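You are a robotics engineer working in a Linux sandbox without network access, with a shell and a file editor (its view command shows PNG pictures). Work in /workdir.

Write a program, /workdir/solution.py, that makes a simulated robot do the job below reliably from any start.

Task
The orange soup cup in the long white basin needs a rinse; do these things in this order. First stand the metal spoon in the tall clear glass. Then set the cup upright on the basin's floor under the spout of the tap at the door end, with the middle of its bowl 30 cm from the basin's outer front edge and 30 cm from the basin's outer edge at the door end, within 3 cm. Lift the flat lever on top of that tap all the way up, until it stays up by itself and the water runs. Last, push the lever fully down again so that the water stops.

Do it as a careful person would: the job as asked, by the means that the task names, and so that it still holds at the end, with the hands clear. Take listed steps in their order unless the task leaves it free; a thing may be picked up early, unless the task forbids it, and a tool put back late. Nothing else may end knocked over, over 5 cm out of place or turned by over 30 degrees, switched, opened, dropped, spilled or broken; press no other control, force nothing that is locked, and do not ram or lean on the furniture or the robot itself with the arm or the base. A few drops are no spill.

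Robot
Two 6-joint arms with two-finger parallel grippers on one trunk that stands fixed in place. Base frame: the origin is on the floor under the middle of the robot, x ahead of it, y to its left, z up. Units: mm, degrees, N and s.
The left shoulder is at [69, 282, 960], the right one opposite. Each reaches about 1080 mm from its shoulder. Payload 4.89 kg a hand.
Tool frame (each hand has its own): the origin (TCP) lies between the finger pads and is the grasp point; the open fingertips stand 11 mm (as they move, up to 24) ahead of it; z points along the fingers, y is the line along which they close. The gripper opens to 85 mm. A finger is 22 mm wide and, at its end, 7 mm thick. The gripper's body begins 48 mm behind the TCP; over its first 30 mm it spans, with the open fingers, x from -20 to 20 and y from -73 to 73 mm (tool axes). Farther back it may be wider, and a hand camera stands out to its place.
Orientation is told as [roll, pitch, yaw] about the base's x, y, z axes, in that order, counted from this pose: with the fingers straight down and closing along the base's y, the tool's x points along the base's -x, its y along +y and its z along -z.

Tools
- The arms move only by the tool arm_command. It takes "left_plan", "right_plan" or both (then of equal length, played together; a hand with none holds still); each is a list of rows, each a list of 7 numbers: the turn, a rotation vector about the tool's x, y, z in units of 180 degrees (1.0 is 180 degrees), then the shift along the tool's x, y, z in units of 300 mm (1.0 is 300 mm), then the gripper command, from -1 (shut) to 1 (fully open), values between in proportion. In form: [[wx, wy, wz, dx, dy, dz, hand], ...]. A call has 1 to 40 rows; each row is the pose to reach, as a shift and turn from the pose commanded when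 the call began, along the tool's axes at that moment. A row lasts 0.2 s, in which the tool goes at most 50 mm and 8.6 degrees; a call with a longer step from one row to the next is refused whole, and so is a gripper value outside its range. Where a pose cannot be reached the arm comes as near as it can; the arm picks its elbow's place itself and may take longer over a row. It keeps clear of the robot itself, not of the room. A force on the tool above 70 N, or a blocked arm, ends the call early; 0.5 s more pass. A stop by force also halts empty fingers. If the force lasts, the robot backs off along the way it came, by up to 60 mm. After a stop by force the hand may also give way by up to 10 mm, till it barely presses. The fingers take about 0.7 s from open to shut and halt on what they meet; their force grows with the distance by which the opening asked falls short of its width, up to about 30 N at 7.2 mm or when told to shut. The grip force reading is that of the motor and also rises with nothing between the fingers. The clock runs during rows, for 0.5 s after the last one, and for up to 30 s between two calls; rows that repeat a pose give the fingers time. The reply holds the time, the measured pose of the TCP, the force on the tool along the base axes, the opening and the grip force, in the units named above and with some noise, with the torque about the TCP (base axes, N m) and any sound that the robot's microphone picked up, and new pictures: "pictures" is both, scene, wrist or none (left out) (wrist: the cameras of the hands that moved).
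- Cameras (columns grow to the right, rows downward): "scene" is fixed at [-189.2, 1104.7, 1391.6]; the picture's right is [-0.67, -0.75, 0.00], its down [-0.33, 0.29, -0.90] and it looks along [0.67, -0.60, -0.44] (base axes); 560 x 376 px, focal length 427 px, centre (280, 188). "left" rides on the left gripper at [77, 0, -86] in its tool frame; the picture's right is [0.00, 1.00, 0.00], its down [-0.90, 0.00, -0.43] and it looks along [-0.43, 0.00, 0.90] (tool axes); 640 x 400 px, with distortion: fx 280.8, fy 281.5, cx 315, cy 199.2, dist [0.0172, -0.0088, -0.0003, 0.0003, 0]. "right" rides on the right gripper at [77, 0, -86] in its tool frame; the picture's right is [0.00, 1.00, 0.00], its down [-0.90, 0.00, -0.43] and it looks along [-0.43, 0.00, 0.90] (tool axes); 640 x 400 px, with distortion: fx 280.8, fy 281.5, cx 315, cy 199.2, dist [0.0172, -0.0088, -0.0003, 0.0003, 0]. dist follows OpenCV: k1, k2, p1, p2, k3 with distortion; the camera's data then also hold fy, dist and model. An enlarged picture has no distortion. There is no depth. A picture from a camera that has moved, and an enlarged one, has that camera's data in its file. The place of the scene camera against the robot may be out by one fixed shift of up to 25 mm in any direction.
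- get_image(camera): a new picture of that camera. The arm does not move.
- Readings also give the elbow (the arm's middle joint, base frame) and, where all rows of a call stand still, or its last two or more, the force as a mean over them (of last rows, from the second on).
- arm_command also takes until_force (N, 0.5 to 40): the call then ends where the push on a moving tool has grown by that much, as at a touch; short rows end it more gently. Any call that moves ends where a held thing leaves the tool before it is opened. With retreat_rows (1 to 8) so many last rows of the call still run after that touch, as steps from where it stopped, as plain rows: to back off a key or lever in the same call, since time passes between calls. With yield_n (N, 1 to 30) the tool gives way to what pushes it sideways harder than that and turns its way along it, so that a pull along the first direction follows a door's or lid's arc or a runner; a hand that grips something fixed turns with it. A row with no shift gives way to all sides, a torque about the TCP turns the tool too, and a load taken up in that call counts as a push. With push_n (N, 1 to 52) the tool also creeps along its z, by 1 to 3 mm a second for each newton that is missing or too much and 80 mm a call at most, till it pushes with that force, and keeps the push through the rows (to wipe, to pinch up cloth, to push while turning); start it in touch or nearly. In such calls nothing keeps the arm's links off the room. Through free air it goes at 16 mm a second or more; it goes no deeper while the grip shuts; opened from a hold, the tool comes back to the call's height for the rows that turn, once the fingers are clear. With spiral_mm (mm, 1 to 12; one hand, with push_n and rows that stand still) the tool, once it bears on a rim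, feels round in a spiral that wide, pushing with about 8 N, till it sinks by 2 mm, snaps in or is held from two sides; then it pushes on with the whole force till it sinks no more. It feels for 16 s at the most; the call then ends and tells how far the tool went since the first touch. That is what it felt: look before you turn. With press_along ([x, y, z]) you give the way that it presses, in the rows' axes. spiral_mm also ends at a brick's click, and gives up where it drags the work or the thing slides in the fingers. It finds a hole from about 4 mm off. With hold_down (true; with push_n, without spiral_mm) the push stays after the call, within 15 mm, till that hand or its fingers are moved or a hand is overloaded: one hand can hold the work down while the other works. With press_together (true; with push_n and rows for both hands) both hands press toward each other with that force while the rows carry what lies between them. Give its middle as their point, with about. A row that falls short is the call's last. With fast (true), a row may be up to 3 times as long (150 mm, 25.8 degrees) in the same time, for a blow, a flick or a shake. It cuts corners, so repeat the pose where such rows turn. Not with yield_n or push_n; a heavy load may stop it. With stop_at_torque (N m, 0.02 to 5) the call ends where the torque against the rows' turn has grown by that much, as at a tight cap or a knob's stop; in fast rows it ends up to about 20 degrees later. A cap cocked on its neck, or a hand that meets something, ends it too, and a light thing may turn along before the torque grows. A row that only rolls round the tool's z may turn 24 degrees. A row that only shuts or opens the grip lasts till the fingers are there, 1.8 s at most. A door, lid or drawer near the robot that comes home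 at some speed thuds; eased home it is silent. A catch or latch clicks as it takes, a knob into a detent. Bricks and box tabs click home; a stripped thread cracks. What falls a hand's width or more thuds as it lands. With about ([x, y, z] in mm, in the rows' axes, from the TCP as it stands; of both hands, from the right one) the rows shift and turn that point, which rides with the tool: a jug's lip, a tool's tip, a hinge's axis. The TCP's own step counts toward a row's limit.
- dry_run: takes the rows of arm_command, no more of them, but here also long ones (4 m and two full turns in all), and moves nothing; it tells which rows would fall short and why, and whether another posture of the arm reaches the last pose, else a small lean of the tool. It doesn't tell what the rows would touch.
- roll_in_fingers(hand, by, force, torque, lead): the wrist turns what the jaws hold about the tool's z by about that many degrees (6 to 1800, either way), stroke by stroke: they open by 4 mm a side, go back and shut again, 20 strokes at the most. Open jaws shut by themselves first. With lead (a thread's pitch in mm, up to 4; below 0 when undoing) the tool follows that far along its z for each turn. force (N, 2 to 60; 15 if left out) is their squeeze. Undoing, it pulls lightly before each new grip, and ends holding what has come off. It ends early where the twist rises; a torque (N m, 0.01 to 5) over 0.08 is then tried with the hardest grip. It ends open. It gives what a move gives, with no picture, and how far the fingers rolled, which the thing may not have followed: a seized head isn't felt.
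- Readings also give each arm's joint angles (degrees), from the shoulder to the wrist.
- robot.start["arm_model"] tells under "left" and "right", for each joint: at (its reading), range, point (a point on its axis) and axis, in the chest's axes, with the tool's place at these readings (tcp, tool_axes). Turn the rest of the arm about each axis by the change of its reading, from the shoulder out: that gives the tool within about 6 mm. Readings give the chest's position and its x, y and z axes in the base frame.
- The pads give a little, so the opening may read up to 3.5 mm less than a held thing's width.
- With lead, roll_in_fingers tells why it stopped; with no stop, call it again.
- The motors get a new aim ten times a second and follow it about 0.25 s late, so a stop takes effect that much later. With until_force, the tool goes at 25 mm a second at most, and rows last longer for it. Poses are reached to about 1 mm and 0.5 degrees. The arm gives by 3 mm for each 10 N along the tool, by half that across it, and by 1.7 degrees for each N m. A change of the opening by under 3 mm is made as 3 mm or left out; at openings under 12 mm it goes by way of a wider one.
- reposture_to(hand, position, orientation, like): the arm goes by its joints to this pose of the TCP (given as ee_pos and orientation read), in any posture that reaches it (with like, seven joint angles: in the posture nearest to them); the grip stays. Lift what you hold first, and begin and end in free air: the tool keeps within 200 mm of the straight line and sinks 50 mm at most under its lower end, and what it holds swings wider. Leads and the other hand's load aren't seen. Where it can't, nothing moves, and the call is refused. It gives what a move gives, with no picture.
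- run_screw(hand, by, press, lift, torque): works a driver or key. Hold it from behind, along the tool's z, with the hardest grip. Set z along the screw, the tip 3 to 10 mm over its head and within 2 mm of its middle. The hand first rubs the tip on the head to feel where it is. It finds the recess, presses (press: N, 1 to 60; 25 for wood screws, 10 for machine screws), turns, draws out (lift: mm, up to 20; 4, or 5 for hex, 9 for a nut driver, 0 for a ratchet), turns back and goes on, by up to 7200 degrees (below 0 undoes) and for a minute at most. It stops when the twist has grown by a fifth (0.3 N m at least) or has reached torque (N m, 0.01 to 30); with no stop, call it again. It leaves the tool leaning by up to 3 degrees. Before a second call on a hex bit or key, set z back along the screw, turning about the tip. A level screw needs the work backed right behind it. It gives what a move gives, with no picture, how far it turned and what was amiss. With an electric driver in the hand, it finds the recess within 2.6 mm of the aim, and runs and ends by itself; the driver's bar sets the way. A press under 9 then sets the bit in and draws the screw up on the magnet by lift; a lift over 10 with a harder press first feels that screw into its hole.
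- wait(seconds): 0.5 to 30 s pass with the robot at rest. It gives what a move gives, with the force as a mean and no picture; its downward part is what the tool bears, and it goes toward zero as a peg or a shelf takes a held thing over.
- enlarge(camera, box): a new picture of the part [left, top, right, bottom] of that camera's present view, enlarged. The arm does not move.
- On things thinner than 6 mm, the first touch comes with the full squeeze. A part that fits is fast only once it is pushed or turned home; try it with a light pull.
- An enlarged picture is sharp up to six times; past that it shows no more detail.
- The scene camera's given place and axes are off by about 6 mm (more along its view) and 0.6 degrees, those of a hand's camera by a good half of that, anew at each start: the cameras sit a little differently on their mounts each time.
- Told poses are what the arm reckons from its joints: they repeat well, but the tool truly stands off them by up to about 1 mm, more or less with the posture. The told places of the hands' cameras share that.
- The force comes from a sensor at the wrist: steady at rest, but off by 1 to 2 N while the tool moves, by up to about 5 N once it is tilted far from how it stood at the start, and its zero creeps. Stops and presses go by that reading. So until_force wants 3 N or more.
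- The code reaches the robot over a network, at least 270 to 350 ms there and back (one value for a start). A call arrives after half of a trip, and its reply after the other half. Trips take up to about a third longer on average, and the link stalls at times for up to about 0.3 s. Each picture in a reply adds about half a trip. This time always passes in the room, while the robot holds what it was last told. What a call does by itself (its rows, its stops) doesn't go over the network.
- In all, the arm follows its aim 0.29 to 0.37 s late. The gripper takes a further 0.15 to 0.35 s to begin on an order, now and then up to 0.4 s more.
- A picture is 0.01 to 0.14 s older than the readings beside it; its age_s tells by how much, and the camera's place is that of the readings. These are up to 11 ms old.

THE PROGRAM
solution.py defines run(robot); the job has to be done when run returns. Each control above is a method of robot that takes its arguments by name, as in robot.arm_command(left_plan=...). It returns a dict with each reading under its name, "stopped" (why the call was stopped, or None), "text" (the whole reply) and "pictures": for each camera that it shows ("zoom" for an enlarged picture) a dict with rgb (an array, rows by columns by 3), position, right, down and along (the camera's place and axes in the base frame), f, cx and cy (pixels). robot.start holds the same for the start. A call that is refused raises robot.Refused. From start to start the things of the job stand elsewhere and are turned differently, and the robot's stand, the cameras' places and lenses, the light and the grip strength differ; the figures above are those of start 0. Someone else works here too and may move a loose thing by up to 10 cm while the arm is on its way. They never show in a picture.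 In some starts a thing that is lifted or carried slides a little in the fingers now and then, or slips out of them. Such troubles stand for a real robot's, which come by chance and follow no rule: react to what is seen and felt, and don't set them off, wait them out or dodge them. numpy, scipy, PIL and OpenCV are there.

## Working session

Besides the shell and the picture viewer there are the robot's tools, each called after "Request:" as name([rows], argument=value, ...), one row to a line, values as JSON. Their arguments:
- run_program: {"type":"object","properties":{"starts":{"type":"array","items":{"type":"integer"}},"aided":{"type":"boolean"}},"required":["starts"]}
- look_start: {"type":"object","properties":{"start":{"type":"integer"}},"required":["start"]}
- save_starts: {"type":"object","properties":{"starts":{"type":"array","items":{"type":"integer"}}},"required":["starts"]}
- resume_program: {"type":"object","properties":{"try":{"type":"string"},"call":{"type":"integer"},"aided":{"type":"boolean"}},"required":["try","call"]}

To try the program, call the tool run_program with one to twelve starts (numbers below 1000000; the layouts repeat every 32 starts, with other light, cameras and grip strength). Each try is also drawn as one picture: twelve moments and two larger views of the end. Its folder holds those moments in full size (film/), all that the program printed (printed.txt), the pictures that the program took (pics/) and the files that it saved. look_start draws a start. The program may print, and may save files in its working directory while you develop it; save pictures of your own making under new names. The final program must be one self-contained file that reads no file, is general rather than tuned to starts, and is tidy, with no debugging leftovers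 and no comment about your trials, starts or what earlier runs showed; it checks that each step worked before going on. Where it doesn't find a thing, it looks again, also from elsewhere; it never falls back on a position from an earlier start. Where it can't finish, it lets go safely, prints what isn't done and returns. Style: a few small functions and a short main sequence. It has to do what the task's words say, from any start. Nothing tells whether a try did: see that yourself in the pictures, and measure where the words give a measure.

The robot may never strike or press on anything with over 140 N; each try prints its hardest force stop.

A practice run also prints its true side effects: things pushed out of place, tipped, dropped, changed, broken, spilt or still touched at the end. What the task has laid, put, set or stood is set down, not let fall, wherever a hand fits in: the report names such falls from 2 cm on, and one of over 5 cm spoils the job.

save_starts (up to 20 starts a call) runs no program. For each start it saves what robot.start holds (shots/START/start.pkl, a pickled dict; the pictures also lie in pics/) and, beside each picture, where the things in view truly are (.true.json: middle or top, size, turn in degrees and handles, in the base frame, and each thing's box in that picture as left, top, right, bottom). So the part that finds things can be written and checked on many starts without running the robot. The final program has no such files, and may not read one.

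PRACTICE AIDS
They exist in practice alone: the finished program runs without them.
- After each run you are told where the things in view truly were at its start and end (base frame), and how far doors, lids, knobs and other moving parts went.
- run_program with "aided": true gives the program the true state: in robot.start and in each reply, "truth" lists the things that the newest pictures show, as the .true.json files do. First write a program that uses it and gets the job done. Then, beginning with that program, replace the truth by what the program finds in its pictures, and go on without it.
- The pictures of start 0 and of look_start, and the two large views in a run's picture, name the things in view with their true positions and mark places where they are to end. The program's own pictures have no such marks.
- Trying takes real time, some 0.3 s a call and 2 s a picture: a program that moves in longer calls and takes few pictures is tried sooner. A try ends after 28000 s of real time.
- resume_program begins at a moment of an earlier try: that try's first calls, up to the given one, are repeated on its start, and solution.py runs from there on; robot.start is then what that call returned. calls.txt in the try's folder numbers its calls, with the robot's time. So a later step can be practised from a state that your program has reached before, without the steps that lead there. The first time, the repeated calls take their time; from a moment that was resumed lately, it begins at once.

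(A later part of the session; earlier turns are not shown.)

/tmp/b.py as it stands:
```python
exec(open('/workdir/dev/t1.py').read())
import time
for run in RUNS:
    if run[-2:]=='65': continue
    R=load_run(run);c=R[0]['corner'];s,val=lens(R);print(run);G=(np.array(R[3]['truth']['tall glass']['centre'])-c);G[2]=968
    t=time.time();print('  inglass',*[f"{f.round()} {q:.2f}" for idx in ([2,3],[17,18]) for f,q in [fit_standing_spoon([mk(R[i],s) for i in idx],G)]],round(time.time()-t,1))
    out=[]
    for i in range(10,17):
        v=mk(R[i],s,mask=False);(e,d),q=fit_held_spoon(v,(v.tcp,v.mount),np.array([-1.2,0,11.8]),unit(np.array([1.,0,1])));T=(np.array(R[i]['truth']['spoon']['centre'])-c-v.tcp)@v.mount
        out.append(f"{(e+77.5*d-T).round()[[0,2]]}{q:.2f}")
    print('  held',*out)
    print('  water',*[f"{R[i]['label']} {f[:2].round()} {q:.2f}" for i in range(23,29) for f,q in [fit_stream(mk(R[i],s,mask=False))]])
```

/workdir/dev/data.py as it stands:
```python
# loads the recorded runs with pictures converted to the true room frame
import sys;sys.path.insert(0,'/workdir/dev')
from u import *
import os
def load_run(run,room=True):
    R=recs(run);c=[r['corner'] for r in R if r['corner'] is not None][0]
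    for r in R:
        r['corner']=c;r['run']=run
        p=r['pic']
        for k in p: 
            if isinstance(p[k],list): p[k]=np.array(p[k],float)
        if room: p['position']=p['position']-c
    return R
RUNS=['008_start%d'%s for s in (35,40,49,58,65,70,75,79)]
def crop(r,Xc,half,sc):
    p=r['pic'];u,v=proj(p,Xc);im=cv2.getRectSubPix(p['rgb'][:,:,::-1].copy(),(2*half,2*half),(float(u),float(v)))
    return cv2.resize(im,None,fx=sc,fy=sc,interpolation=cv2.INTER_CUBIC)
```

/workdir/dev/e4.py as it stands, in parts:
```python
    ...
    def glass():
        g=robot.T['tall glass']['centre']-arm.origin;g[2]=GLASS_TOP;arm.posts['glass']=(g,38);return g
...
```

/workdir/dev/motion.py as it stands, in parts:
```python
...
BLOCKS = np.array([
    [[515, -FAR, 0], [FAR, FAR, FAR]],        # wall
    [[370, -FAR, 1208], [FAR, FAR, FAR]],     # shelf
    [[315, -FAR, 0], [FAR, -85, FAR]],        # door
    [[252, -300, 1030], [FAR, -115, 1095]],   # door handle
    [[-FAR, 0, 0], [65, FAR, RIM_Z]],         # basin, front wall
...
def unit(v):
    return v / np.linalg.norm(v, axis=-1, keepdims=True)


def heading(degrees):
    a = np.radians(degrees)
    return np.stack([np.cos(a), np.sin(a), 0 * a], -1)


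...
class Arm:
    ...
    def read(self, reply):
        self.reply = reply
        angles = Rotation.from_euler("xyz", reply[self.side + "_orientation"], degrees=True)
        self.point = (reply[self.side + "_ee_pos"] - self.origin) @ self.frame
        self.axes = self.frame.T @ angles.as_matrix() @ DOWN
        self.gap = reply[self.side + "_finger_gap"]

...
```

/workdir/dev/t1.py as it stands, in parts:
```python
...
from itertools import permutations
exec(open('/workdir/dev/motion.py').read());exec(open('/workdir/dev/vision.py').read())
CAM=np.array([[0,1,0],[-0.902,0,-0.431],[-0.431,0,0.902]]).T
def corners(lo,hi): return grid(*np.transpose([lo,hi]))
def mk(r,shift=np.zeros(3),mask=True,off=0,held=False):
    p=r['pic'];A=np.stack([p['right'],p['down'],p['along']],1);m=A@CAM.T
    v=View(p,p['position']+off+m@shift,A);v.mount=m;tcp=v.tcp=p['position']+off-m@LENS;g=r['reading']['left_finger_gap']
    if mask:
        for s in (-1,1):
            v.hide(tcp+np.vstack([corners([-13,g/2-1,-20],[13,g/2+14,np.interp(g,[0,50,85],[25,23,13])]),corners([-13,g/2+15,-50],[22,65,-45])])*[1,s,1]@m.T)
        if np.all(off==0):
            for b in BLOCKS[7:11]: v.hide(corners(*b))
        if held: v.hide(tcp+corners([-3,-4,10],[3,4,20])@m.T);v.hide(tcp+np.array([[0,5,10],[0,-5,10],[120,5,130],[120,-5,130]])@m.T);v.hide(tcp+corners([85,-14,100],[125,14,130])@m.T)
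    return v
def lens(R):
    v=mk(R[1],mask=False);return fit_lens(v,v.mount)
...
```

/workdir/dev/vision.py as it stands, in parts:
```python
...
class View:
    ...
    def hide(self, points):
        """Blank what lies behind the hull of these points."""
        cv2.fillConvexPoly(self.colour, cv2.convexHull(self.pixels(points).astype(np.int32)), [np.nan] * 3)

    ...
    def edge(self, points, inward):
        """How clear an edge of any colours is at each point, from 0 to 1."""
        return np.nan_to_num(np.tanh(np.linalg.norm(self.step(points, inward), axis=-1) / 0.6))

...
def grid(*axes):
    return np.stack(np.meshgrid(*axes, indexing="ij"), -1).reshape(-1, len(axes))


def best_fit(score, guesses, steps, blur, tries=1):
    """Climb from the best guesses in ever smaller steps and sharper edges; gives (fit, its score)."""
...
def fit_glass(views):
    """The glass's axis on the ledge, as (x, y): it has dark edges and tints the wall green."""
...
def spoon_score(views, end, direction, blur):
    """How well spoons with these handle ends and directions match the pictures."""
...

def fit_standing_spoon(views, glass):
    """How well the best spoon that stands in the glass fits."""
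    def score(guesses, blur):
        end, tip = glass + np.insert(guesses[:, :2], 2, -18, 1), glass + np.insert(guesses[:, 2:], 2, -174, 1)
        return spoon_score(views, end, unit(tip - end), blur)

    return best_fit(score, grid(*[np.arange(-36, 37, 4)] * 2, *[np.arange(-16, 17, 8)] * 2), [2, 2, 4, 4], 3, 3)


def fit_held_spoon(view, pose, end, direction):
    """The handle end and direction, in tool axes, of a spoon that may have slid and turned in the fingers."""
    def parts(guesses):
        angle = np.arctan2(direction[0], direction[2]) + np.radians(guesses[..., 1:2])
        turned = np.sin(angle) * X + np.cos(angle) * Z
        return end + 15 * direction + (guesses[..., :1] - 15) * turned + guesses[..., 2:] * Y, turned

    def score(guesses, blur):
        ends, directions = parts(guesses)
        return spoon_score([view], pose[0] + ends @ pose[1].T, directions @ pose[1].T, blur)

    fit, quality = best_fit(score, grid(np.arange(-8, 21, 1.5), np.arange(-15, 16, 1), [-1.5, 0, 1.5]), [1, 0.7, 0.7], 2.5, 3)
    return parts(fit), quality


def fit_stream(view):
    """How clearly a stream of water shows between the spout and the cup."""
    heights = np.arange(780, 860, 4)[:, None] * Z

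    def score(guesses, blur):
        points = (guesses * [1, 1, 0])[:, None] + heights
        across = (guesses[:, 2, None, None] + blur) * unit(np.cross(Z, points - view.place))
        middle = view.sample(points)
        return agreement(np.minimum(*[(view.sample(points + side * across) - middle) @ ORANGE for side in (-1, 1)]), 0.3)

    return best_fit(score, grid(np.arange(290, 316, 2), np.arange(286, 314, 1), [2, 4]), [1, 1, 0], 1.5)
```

View /tmp/m.png

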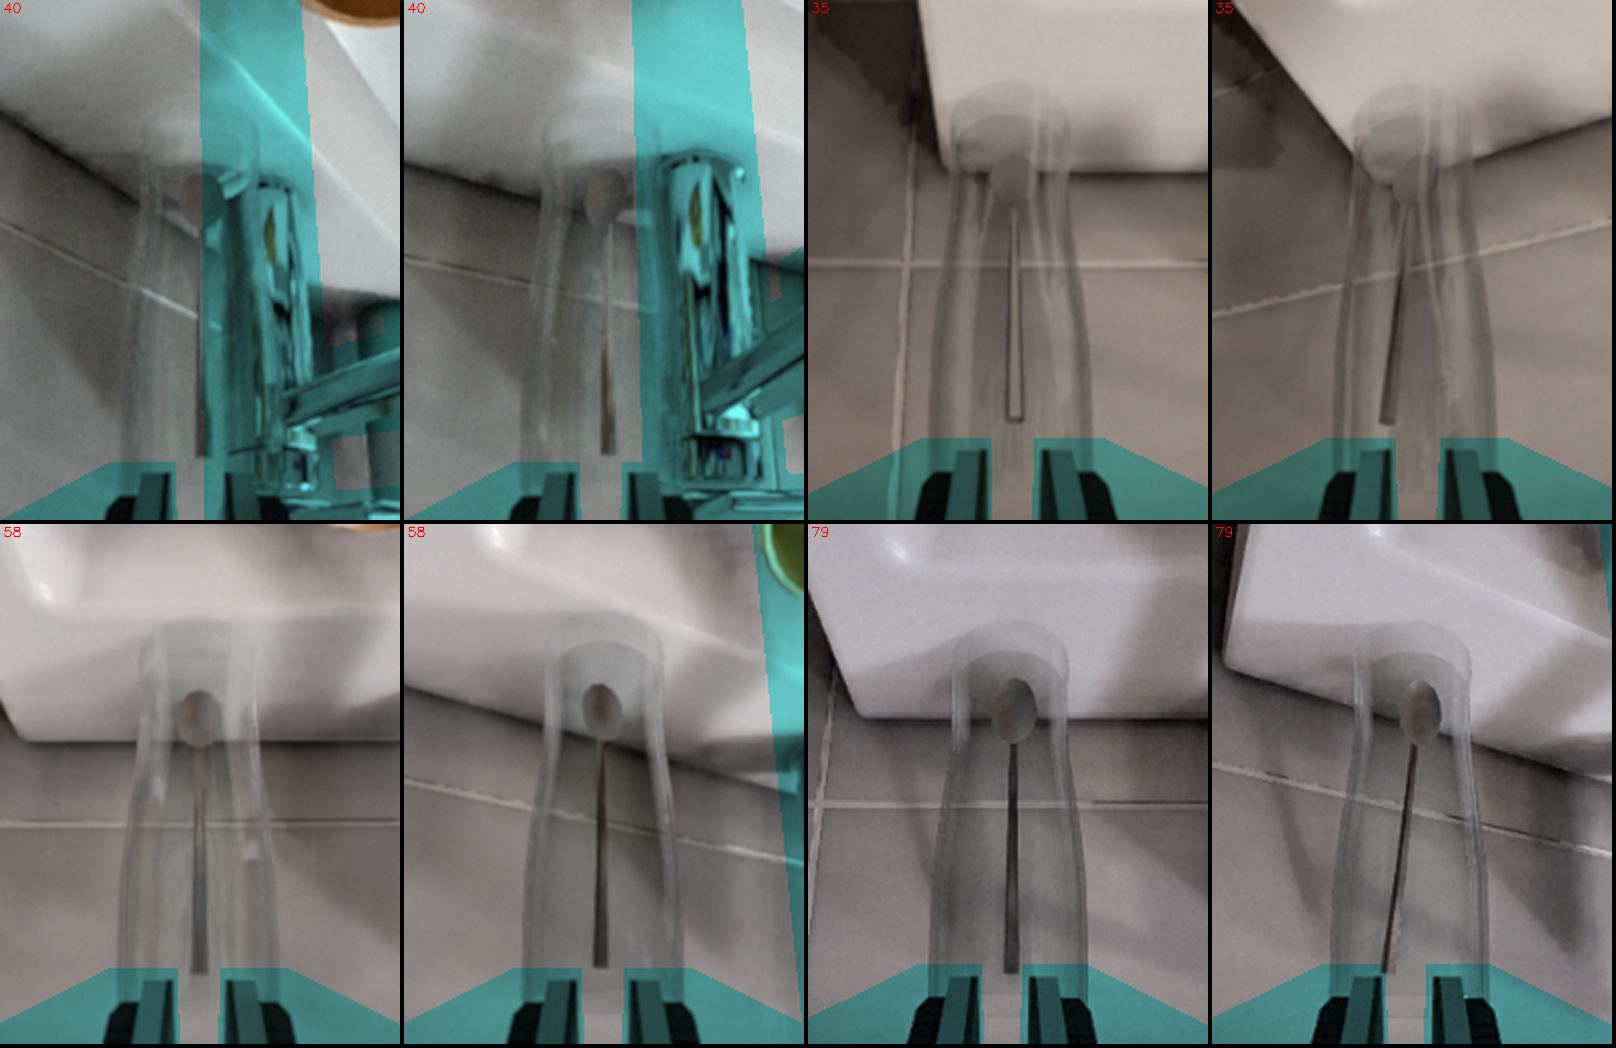

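```bash
cd /workdir && python3 - <<'E'
s=open('dev/vision.py').read()
a=s.index('def fit_standing_spoon');b=s.index('def fit_stream')
s=s[:a]+'''def fit_standing_spoon(views, glass):
    """The best match of a spoon that stands in the glass."""
    def score(guesses, blur):
        end, tip = glass + np.insert(guesses[:, :2], 2, -18, 1), glass + np.insert(guesses[:, 2:], 2, -174, 1)
        inside = (np.hypot(*guesses.T[:2]) < 37) & (np.hypot(*guesses.T[2:]) < 20)
        return inside * spoon_score(views, end, unit(tip - end), blur)

    return best_fit(score, grid(*[np.arange(-36, 37, 4)] * 2, *[np.arange(-16, 17, 8)] * 2), [2, 2, 4, 4], 3, 3)


def fit_held_spoon(view, pose, end, direction):
    """The handle end and direction, in tool axes, of a spoon that may have slid and turned in the fingers."""
    point, axes = pose
    arc = np.radians(np.linspace(-110, 110, 16))[:, None]

    def parts(guesses):
        angle = np.arctan2(direction[0], direction[2]) + np.radians(guesses[..., 1:2])
        turned = np.sin(angle) * X + np.cos(angle) * Z
        return end + 15 * direction + (guesses[..., :1] - 15) * turned, turned

    def score(guesses, blur):
        ends, ways = parts(guesses[:, None])
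        ends, ways = point + ends @ axes.T, ways @ axes.T
        middle = ends + guesses[:, 2, None, None] * axes[:, 1]
        outward = np.sin(arc) * axes[:, 1] - np.cos(arc) * ways
        bowl = middle + 142 * ways + 11.7 * np.sin(arc) * axes[:, 1] - 15.5 * np.cos(arc) * ways
        return (view.edge(bowl, blur * outward).mean(1) + 0.3 * view.edge(ends, blur * ways)[:, 0]
                - 0.006 * abs(guesses[:, :2]).sum(1))

    fit, quality = best_fit(score, grid(np.arange(-6, 21), np.arange(-15, 16, 0.5), np.arange(-4, 5)), [0.7, 0.4, 0.7], 1.8, 3)
    return parts(fit), quality


'''+s[b:]
open('dev/vision.py','w').write(s)
s=open('dev/t1.py').read()
s=s.replace("for b in BLOCKS[7:11]: v.hide(corners(*b))","for b in BLOCKS[[7,8,10]]: v.hide(corners(*b))\n            v.hide(np.vstack([[460,305,z]+24*heading(np.arange(0,360,30)) for z in (778,985)]))")
open('dev/t1.py','w').write(s)
E
sed -i 's/e+77.5\*d-T/e+77*d-T/; /water/d' /tmp/b.py; python3 /tmp/b.py
```

```text
008_start35
  inglass [ 3. 37. -5. 19.] 0.15 [-29.  -0.   0.  -2.] 0.41 0.7
  held [-0. -0.]0.93 [-3.  1.]0.71 [-3.  0.]0.83 [-3.  0.]1.09 [-3.  2.]0.74 [-4.  2.]0.72 [-3.  1.]0.56
008_start40
  inglass [ -9. -25.   4. -18.] 0.13 [ 1.  3. 12.  6.] 0.41 0.6
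  held [-1.  0.]0.90 [-1.  0.]0.73 [ 0. -1.]1.19 [-1.  0.]0.85 [-1. -0.]0.69 [-2.  0.]0.80 [-6.  5.]0.69
008_start49
  inglass [  6. -35.   4. -20.] 0.13 [5. 2. 5. 1.] 0.55 0.6
  held [ 1. -0.]0.92 [-1.  0.]0.74 [-1. -1.]0.94 [-1. -0.]1.02 [-1.  0.]0.90 [-1. -0.]0.89 [-0.  0.]0.63
008_start58
  inglass [-16.  31.  -6.  18.] 0.10 [5. 0. 4. 0.] 0.57 0.6
  held [0. 1.]0.76 [-2.  1.]0.70 [-1.  0.]0.96 [-1.  0.]0.89 [-1.  1.]0.49 [-2.  1.]0.59 [-1.  1.]0.63
008_start70
  inglass [ -8. -35.   7. -17.] 0.10 [5. 2. 3. 2.] 0.59 0.6
  held [ 1. -0.]0.92 [-2.  0.]0.80 [-2.  1.]1.12 [-1.  1.]1.00 [-5. -7.]0.93 [-1.  1.]0.88 [-2.  0.]0.56
008_start75
  inglass [-25.  17.  -9.  12.] 0.15 [-19.  31.  10.  16.] 0.14 0.6
  held [-0. -1.]0.89 [-2.  0.]0.77 [-1. -1.]1.17 [-1. -0.]0.67 [-2.  1.]0.62 [-1.  1.]0.75 [-2. -2.]0.79
008_start79
  inglass [-26. -26.   6. -16.] 0.11 [ 29.   2. -10.   4.] 0.54 0.6
  held [-0.  0.]0.80 [-2.  0.]0.83 [-2. -0.]1.14 [-2.  0.]0.96 [-2.  0.]0.71 [-2.  0.]0.80 [-7.  8.]0.58
```

```bash
cd /workdir && tail -n 5 runs/008_start40/printed.txt | cut -c1-400; for s in 35 49 58 70 75 79; do grep -E "stopped in row (1[0-9]|2[0-9])" runs/008_start$s/log.txt | cut -c1-110; done; cat > /tmp/b.py <<'E'
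exec(open('/workdir/dev/t1.py').read())
for run in RUNS:
    if run[-2:] in('65','75'): continue
    R=load_run(run);c=R[0]['corner'];s,val=lens(R);G=(np.array(R[3]['truth']['tall glass']['centre'])-c)[:2]
    print(run,*[f"{i}{(g-G).round(1)}{v:.2f}" for i in (11,14,15,16) for g,v in [fit_glass([mk(R[i],s,held=True)])]])
E
python3 /tmp/b.py
```

```text
  . arm 111.8 [614.4, 53.8, 1007.6] [-0.6, -77.9, 22.7] F [0.7, -1.0, -3.5] gap 0.0 elb 267.0 -68.2 stopped in
  . arm 125.5 [614.6, 55.3, 1007.6] [0.1, -50.6, 21.9] F [1.1, 0.1, 1.7] gap 0.0 elb 195.0 -68.2 stopped in ro
  . arm 113.9 [614.1, 53.8, 1007.1] [0.4, -78.1, 21.8] F [0.5, 1.0, -1.7] gap 0.0 elb 267.9 -67.0 stopped in r
  . arm 128.3 [614.8, 54.7, 1007.0] [-0.2, -50.1, 22.2] F [1.4, 0.3, 2.6] gap 0.0 elb 195.0 -67.0 stopped in r
  . arm 108.4 [564.4, 103.8, 1006.6] [1.0, -78.3, 21.1] F [2.2, 1.5, -2.1] gap 0.0 elb 247.0 -68.0 stopped in 
  . arm 122.2 [564.8, 104.4, 1006.2] [-0.4, -50.8, 22.2] F [2.8, 1.6, 3.6] gap 0.0 elb 154.1 -68.0 stopped in 
  . arm 109.9 [613.9, 153.5, 1007.1] [1.5, -77.6, 20.2] F [-3.1, -0.9, -2.1] gap 0.0 elb 266.9 -66.9 stopped i
  . arm 124.2 [614.5, 154.7, 1006.9] [-0.4, -50.2, 22.4] F [-1.2, -0.5, 1.7] gap 0.0 elb 169.9 -66.9 stopped i
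  . arm 102.2 [564.8, 103.8, 1006.8] [0.7, -78.1, 21.6] F [0.5, -2.8, -2.3] gap 0.0 elb 245.9 -67.0 stopped in
  . arm 115.3 [564.9, 104.9, 1007.2] [-0.3, -50.5, 22.2] F [1.2, -1.1, 2.4] gap 0.0 elb 153.1 -67.0 stopped in
  . arm 105.7 [564.5, 53.7, 1006.8] [0.7, -78.3, 21.2] F [-2.1, 2.6, -1.6] gap 0.0 elb 244.9 -67.1 stopped in 
  . arm 119.2 [564.9, 54.3, 1006.8] [-0.7, -50.1, 22.6] F [-0.2, 2.5, 3.4] gap 0.0 elb 167.0 -67.1 stopped in 
008_start35 11[ 2. -2.]0.47 14[ 6.2 -1.4]0.44 15[ 3.4 -0.6]0.08 16[-4.6 -3. ]0.48
008_start40 11[28.5  7.3]0.16 14[29.1 27.1]0.20 15[42.4 34. ]0.10 16[-27.2 -18.9]0.22
008_start49 11[-0.2  1.2]0.50 14[5.  0.5]0.44 15[ 47.5 -10.2]0.11 16[-0.6  0.3]0.53
008_start58 11[-3.5 -0.3]0.22 14[ 7.5 -1.3]0.38 15[ 7.2 -1.6]0.09 16[ 4.7 -1.4]0.34
008_start70 11[ 1.1 -0.8]0.49 14[ 8.2 -0.1]0.47 15[ 3.5 -0.2]0.10 16[0.8 0.3]0.53
008_start79 11[-39.5   9. ]0.29 14[6.9 2. ]0.54 15[6.8 1.8]0.14 16[0.4 0.5]0.54
```

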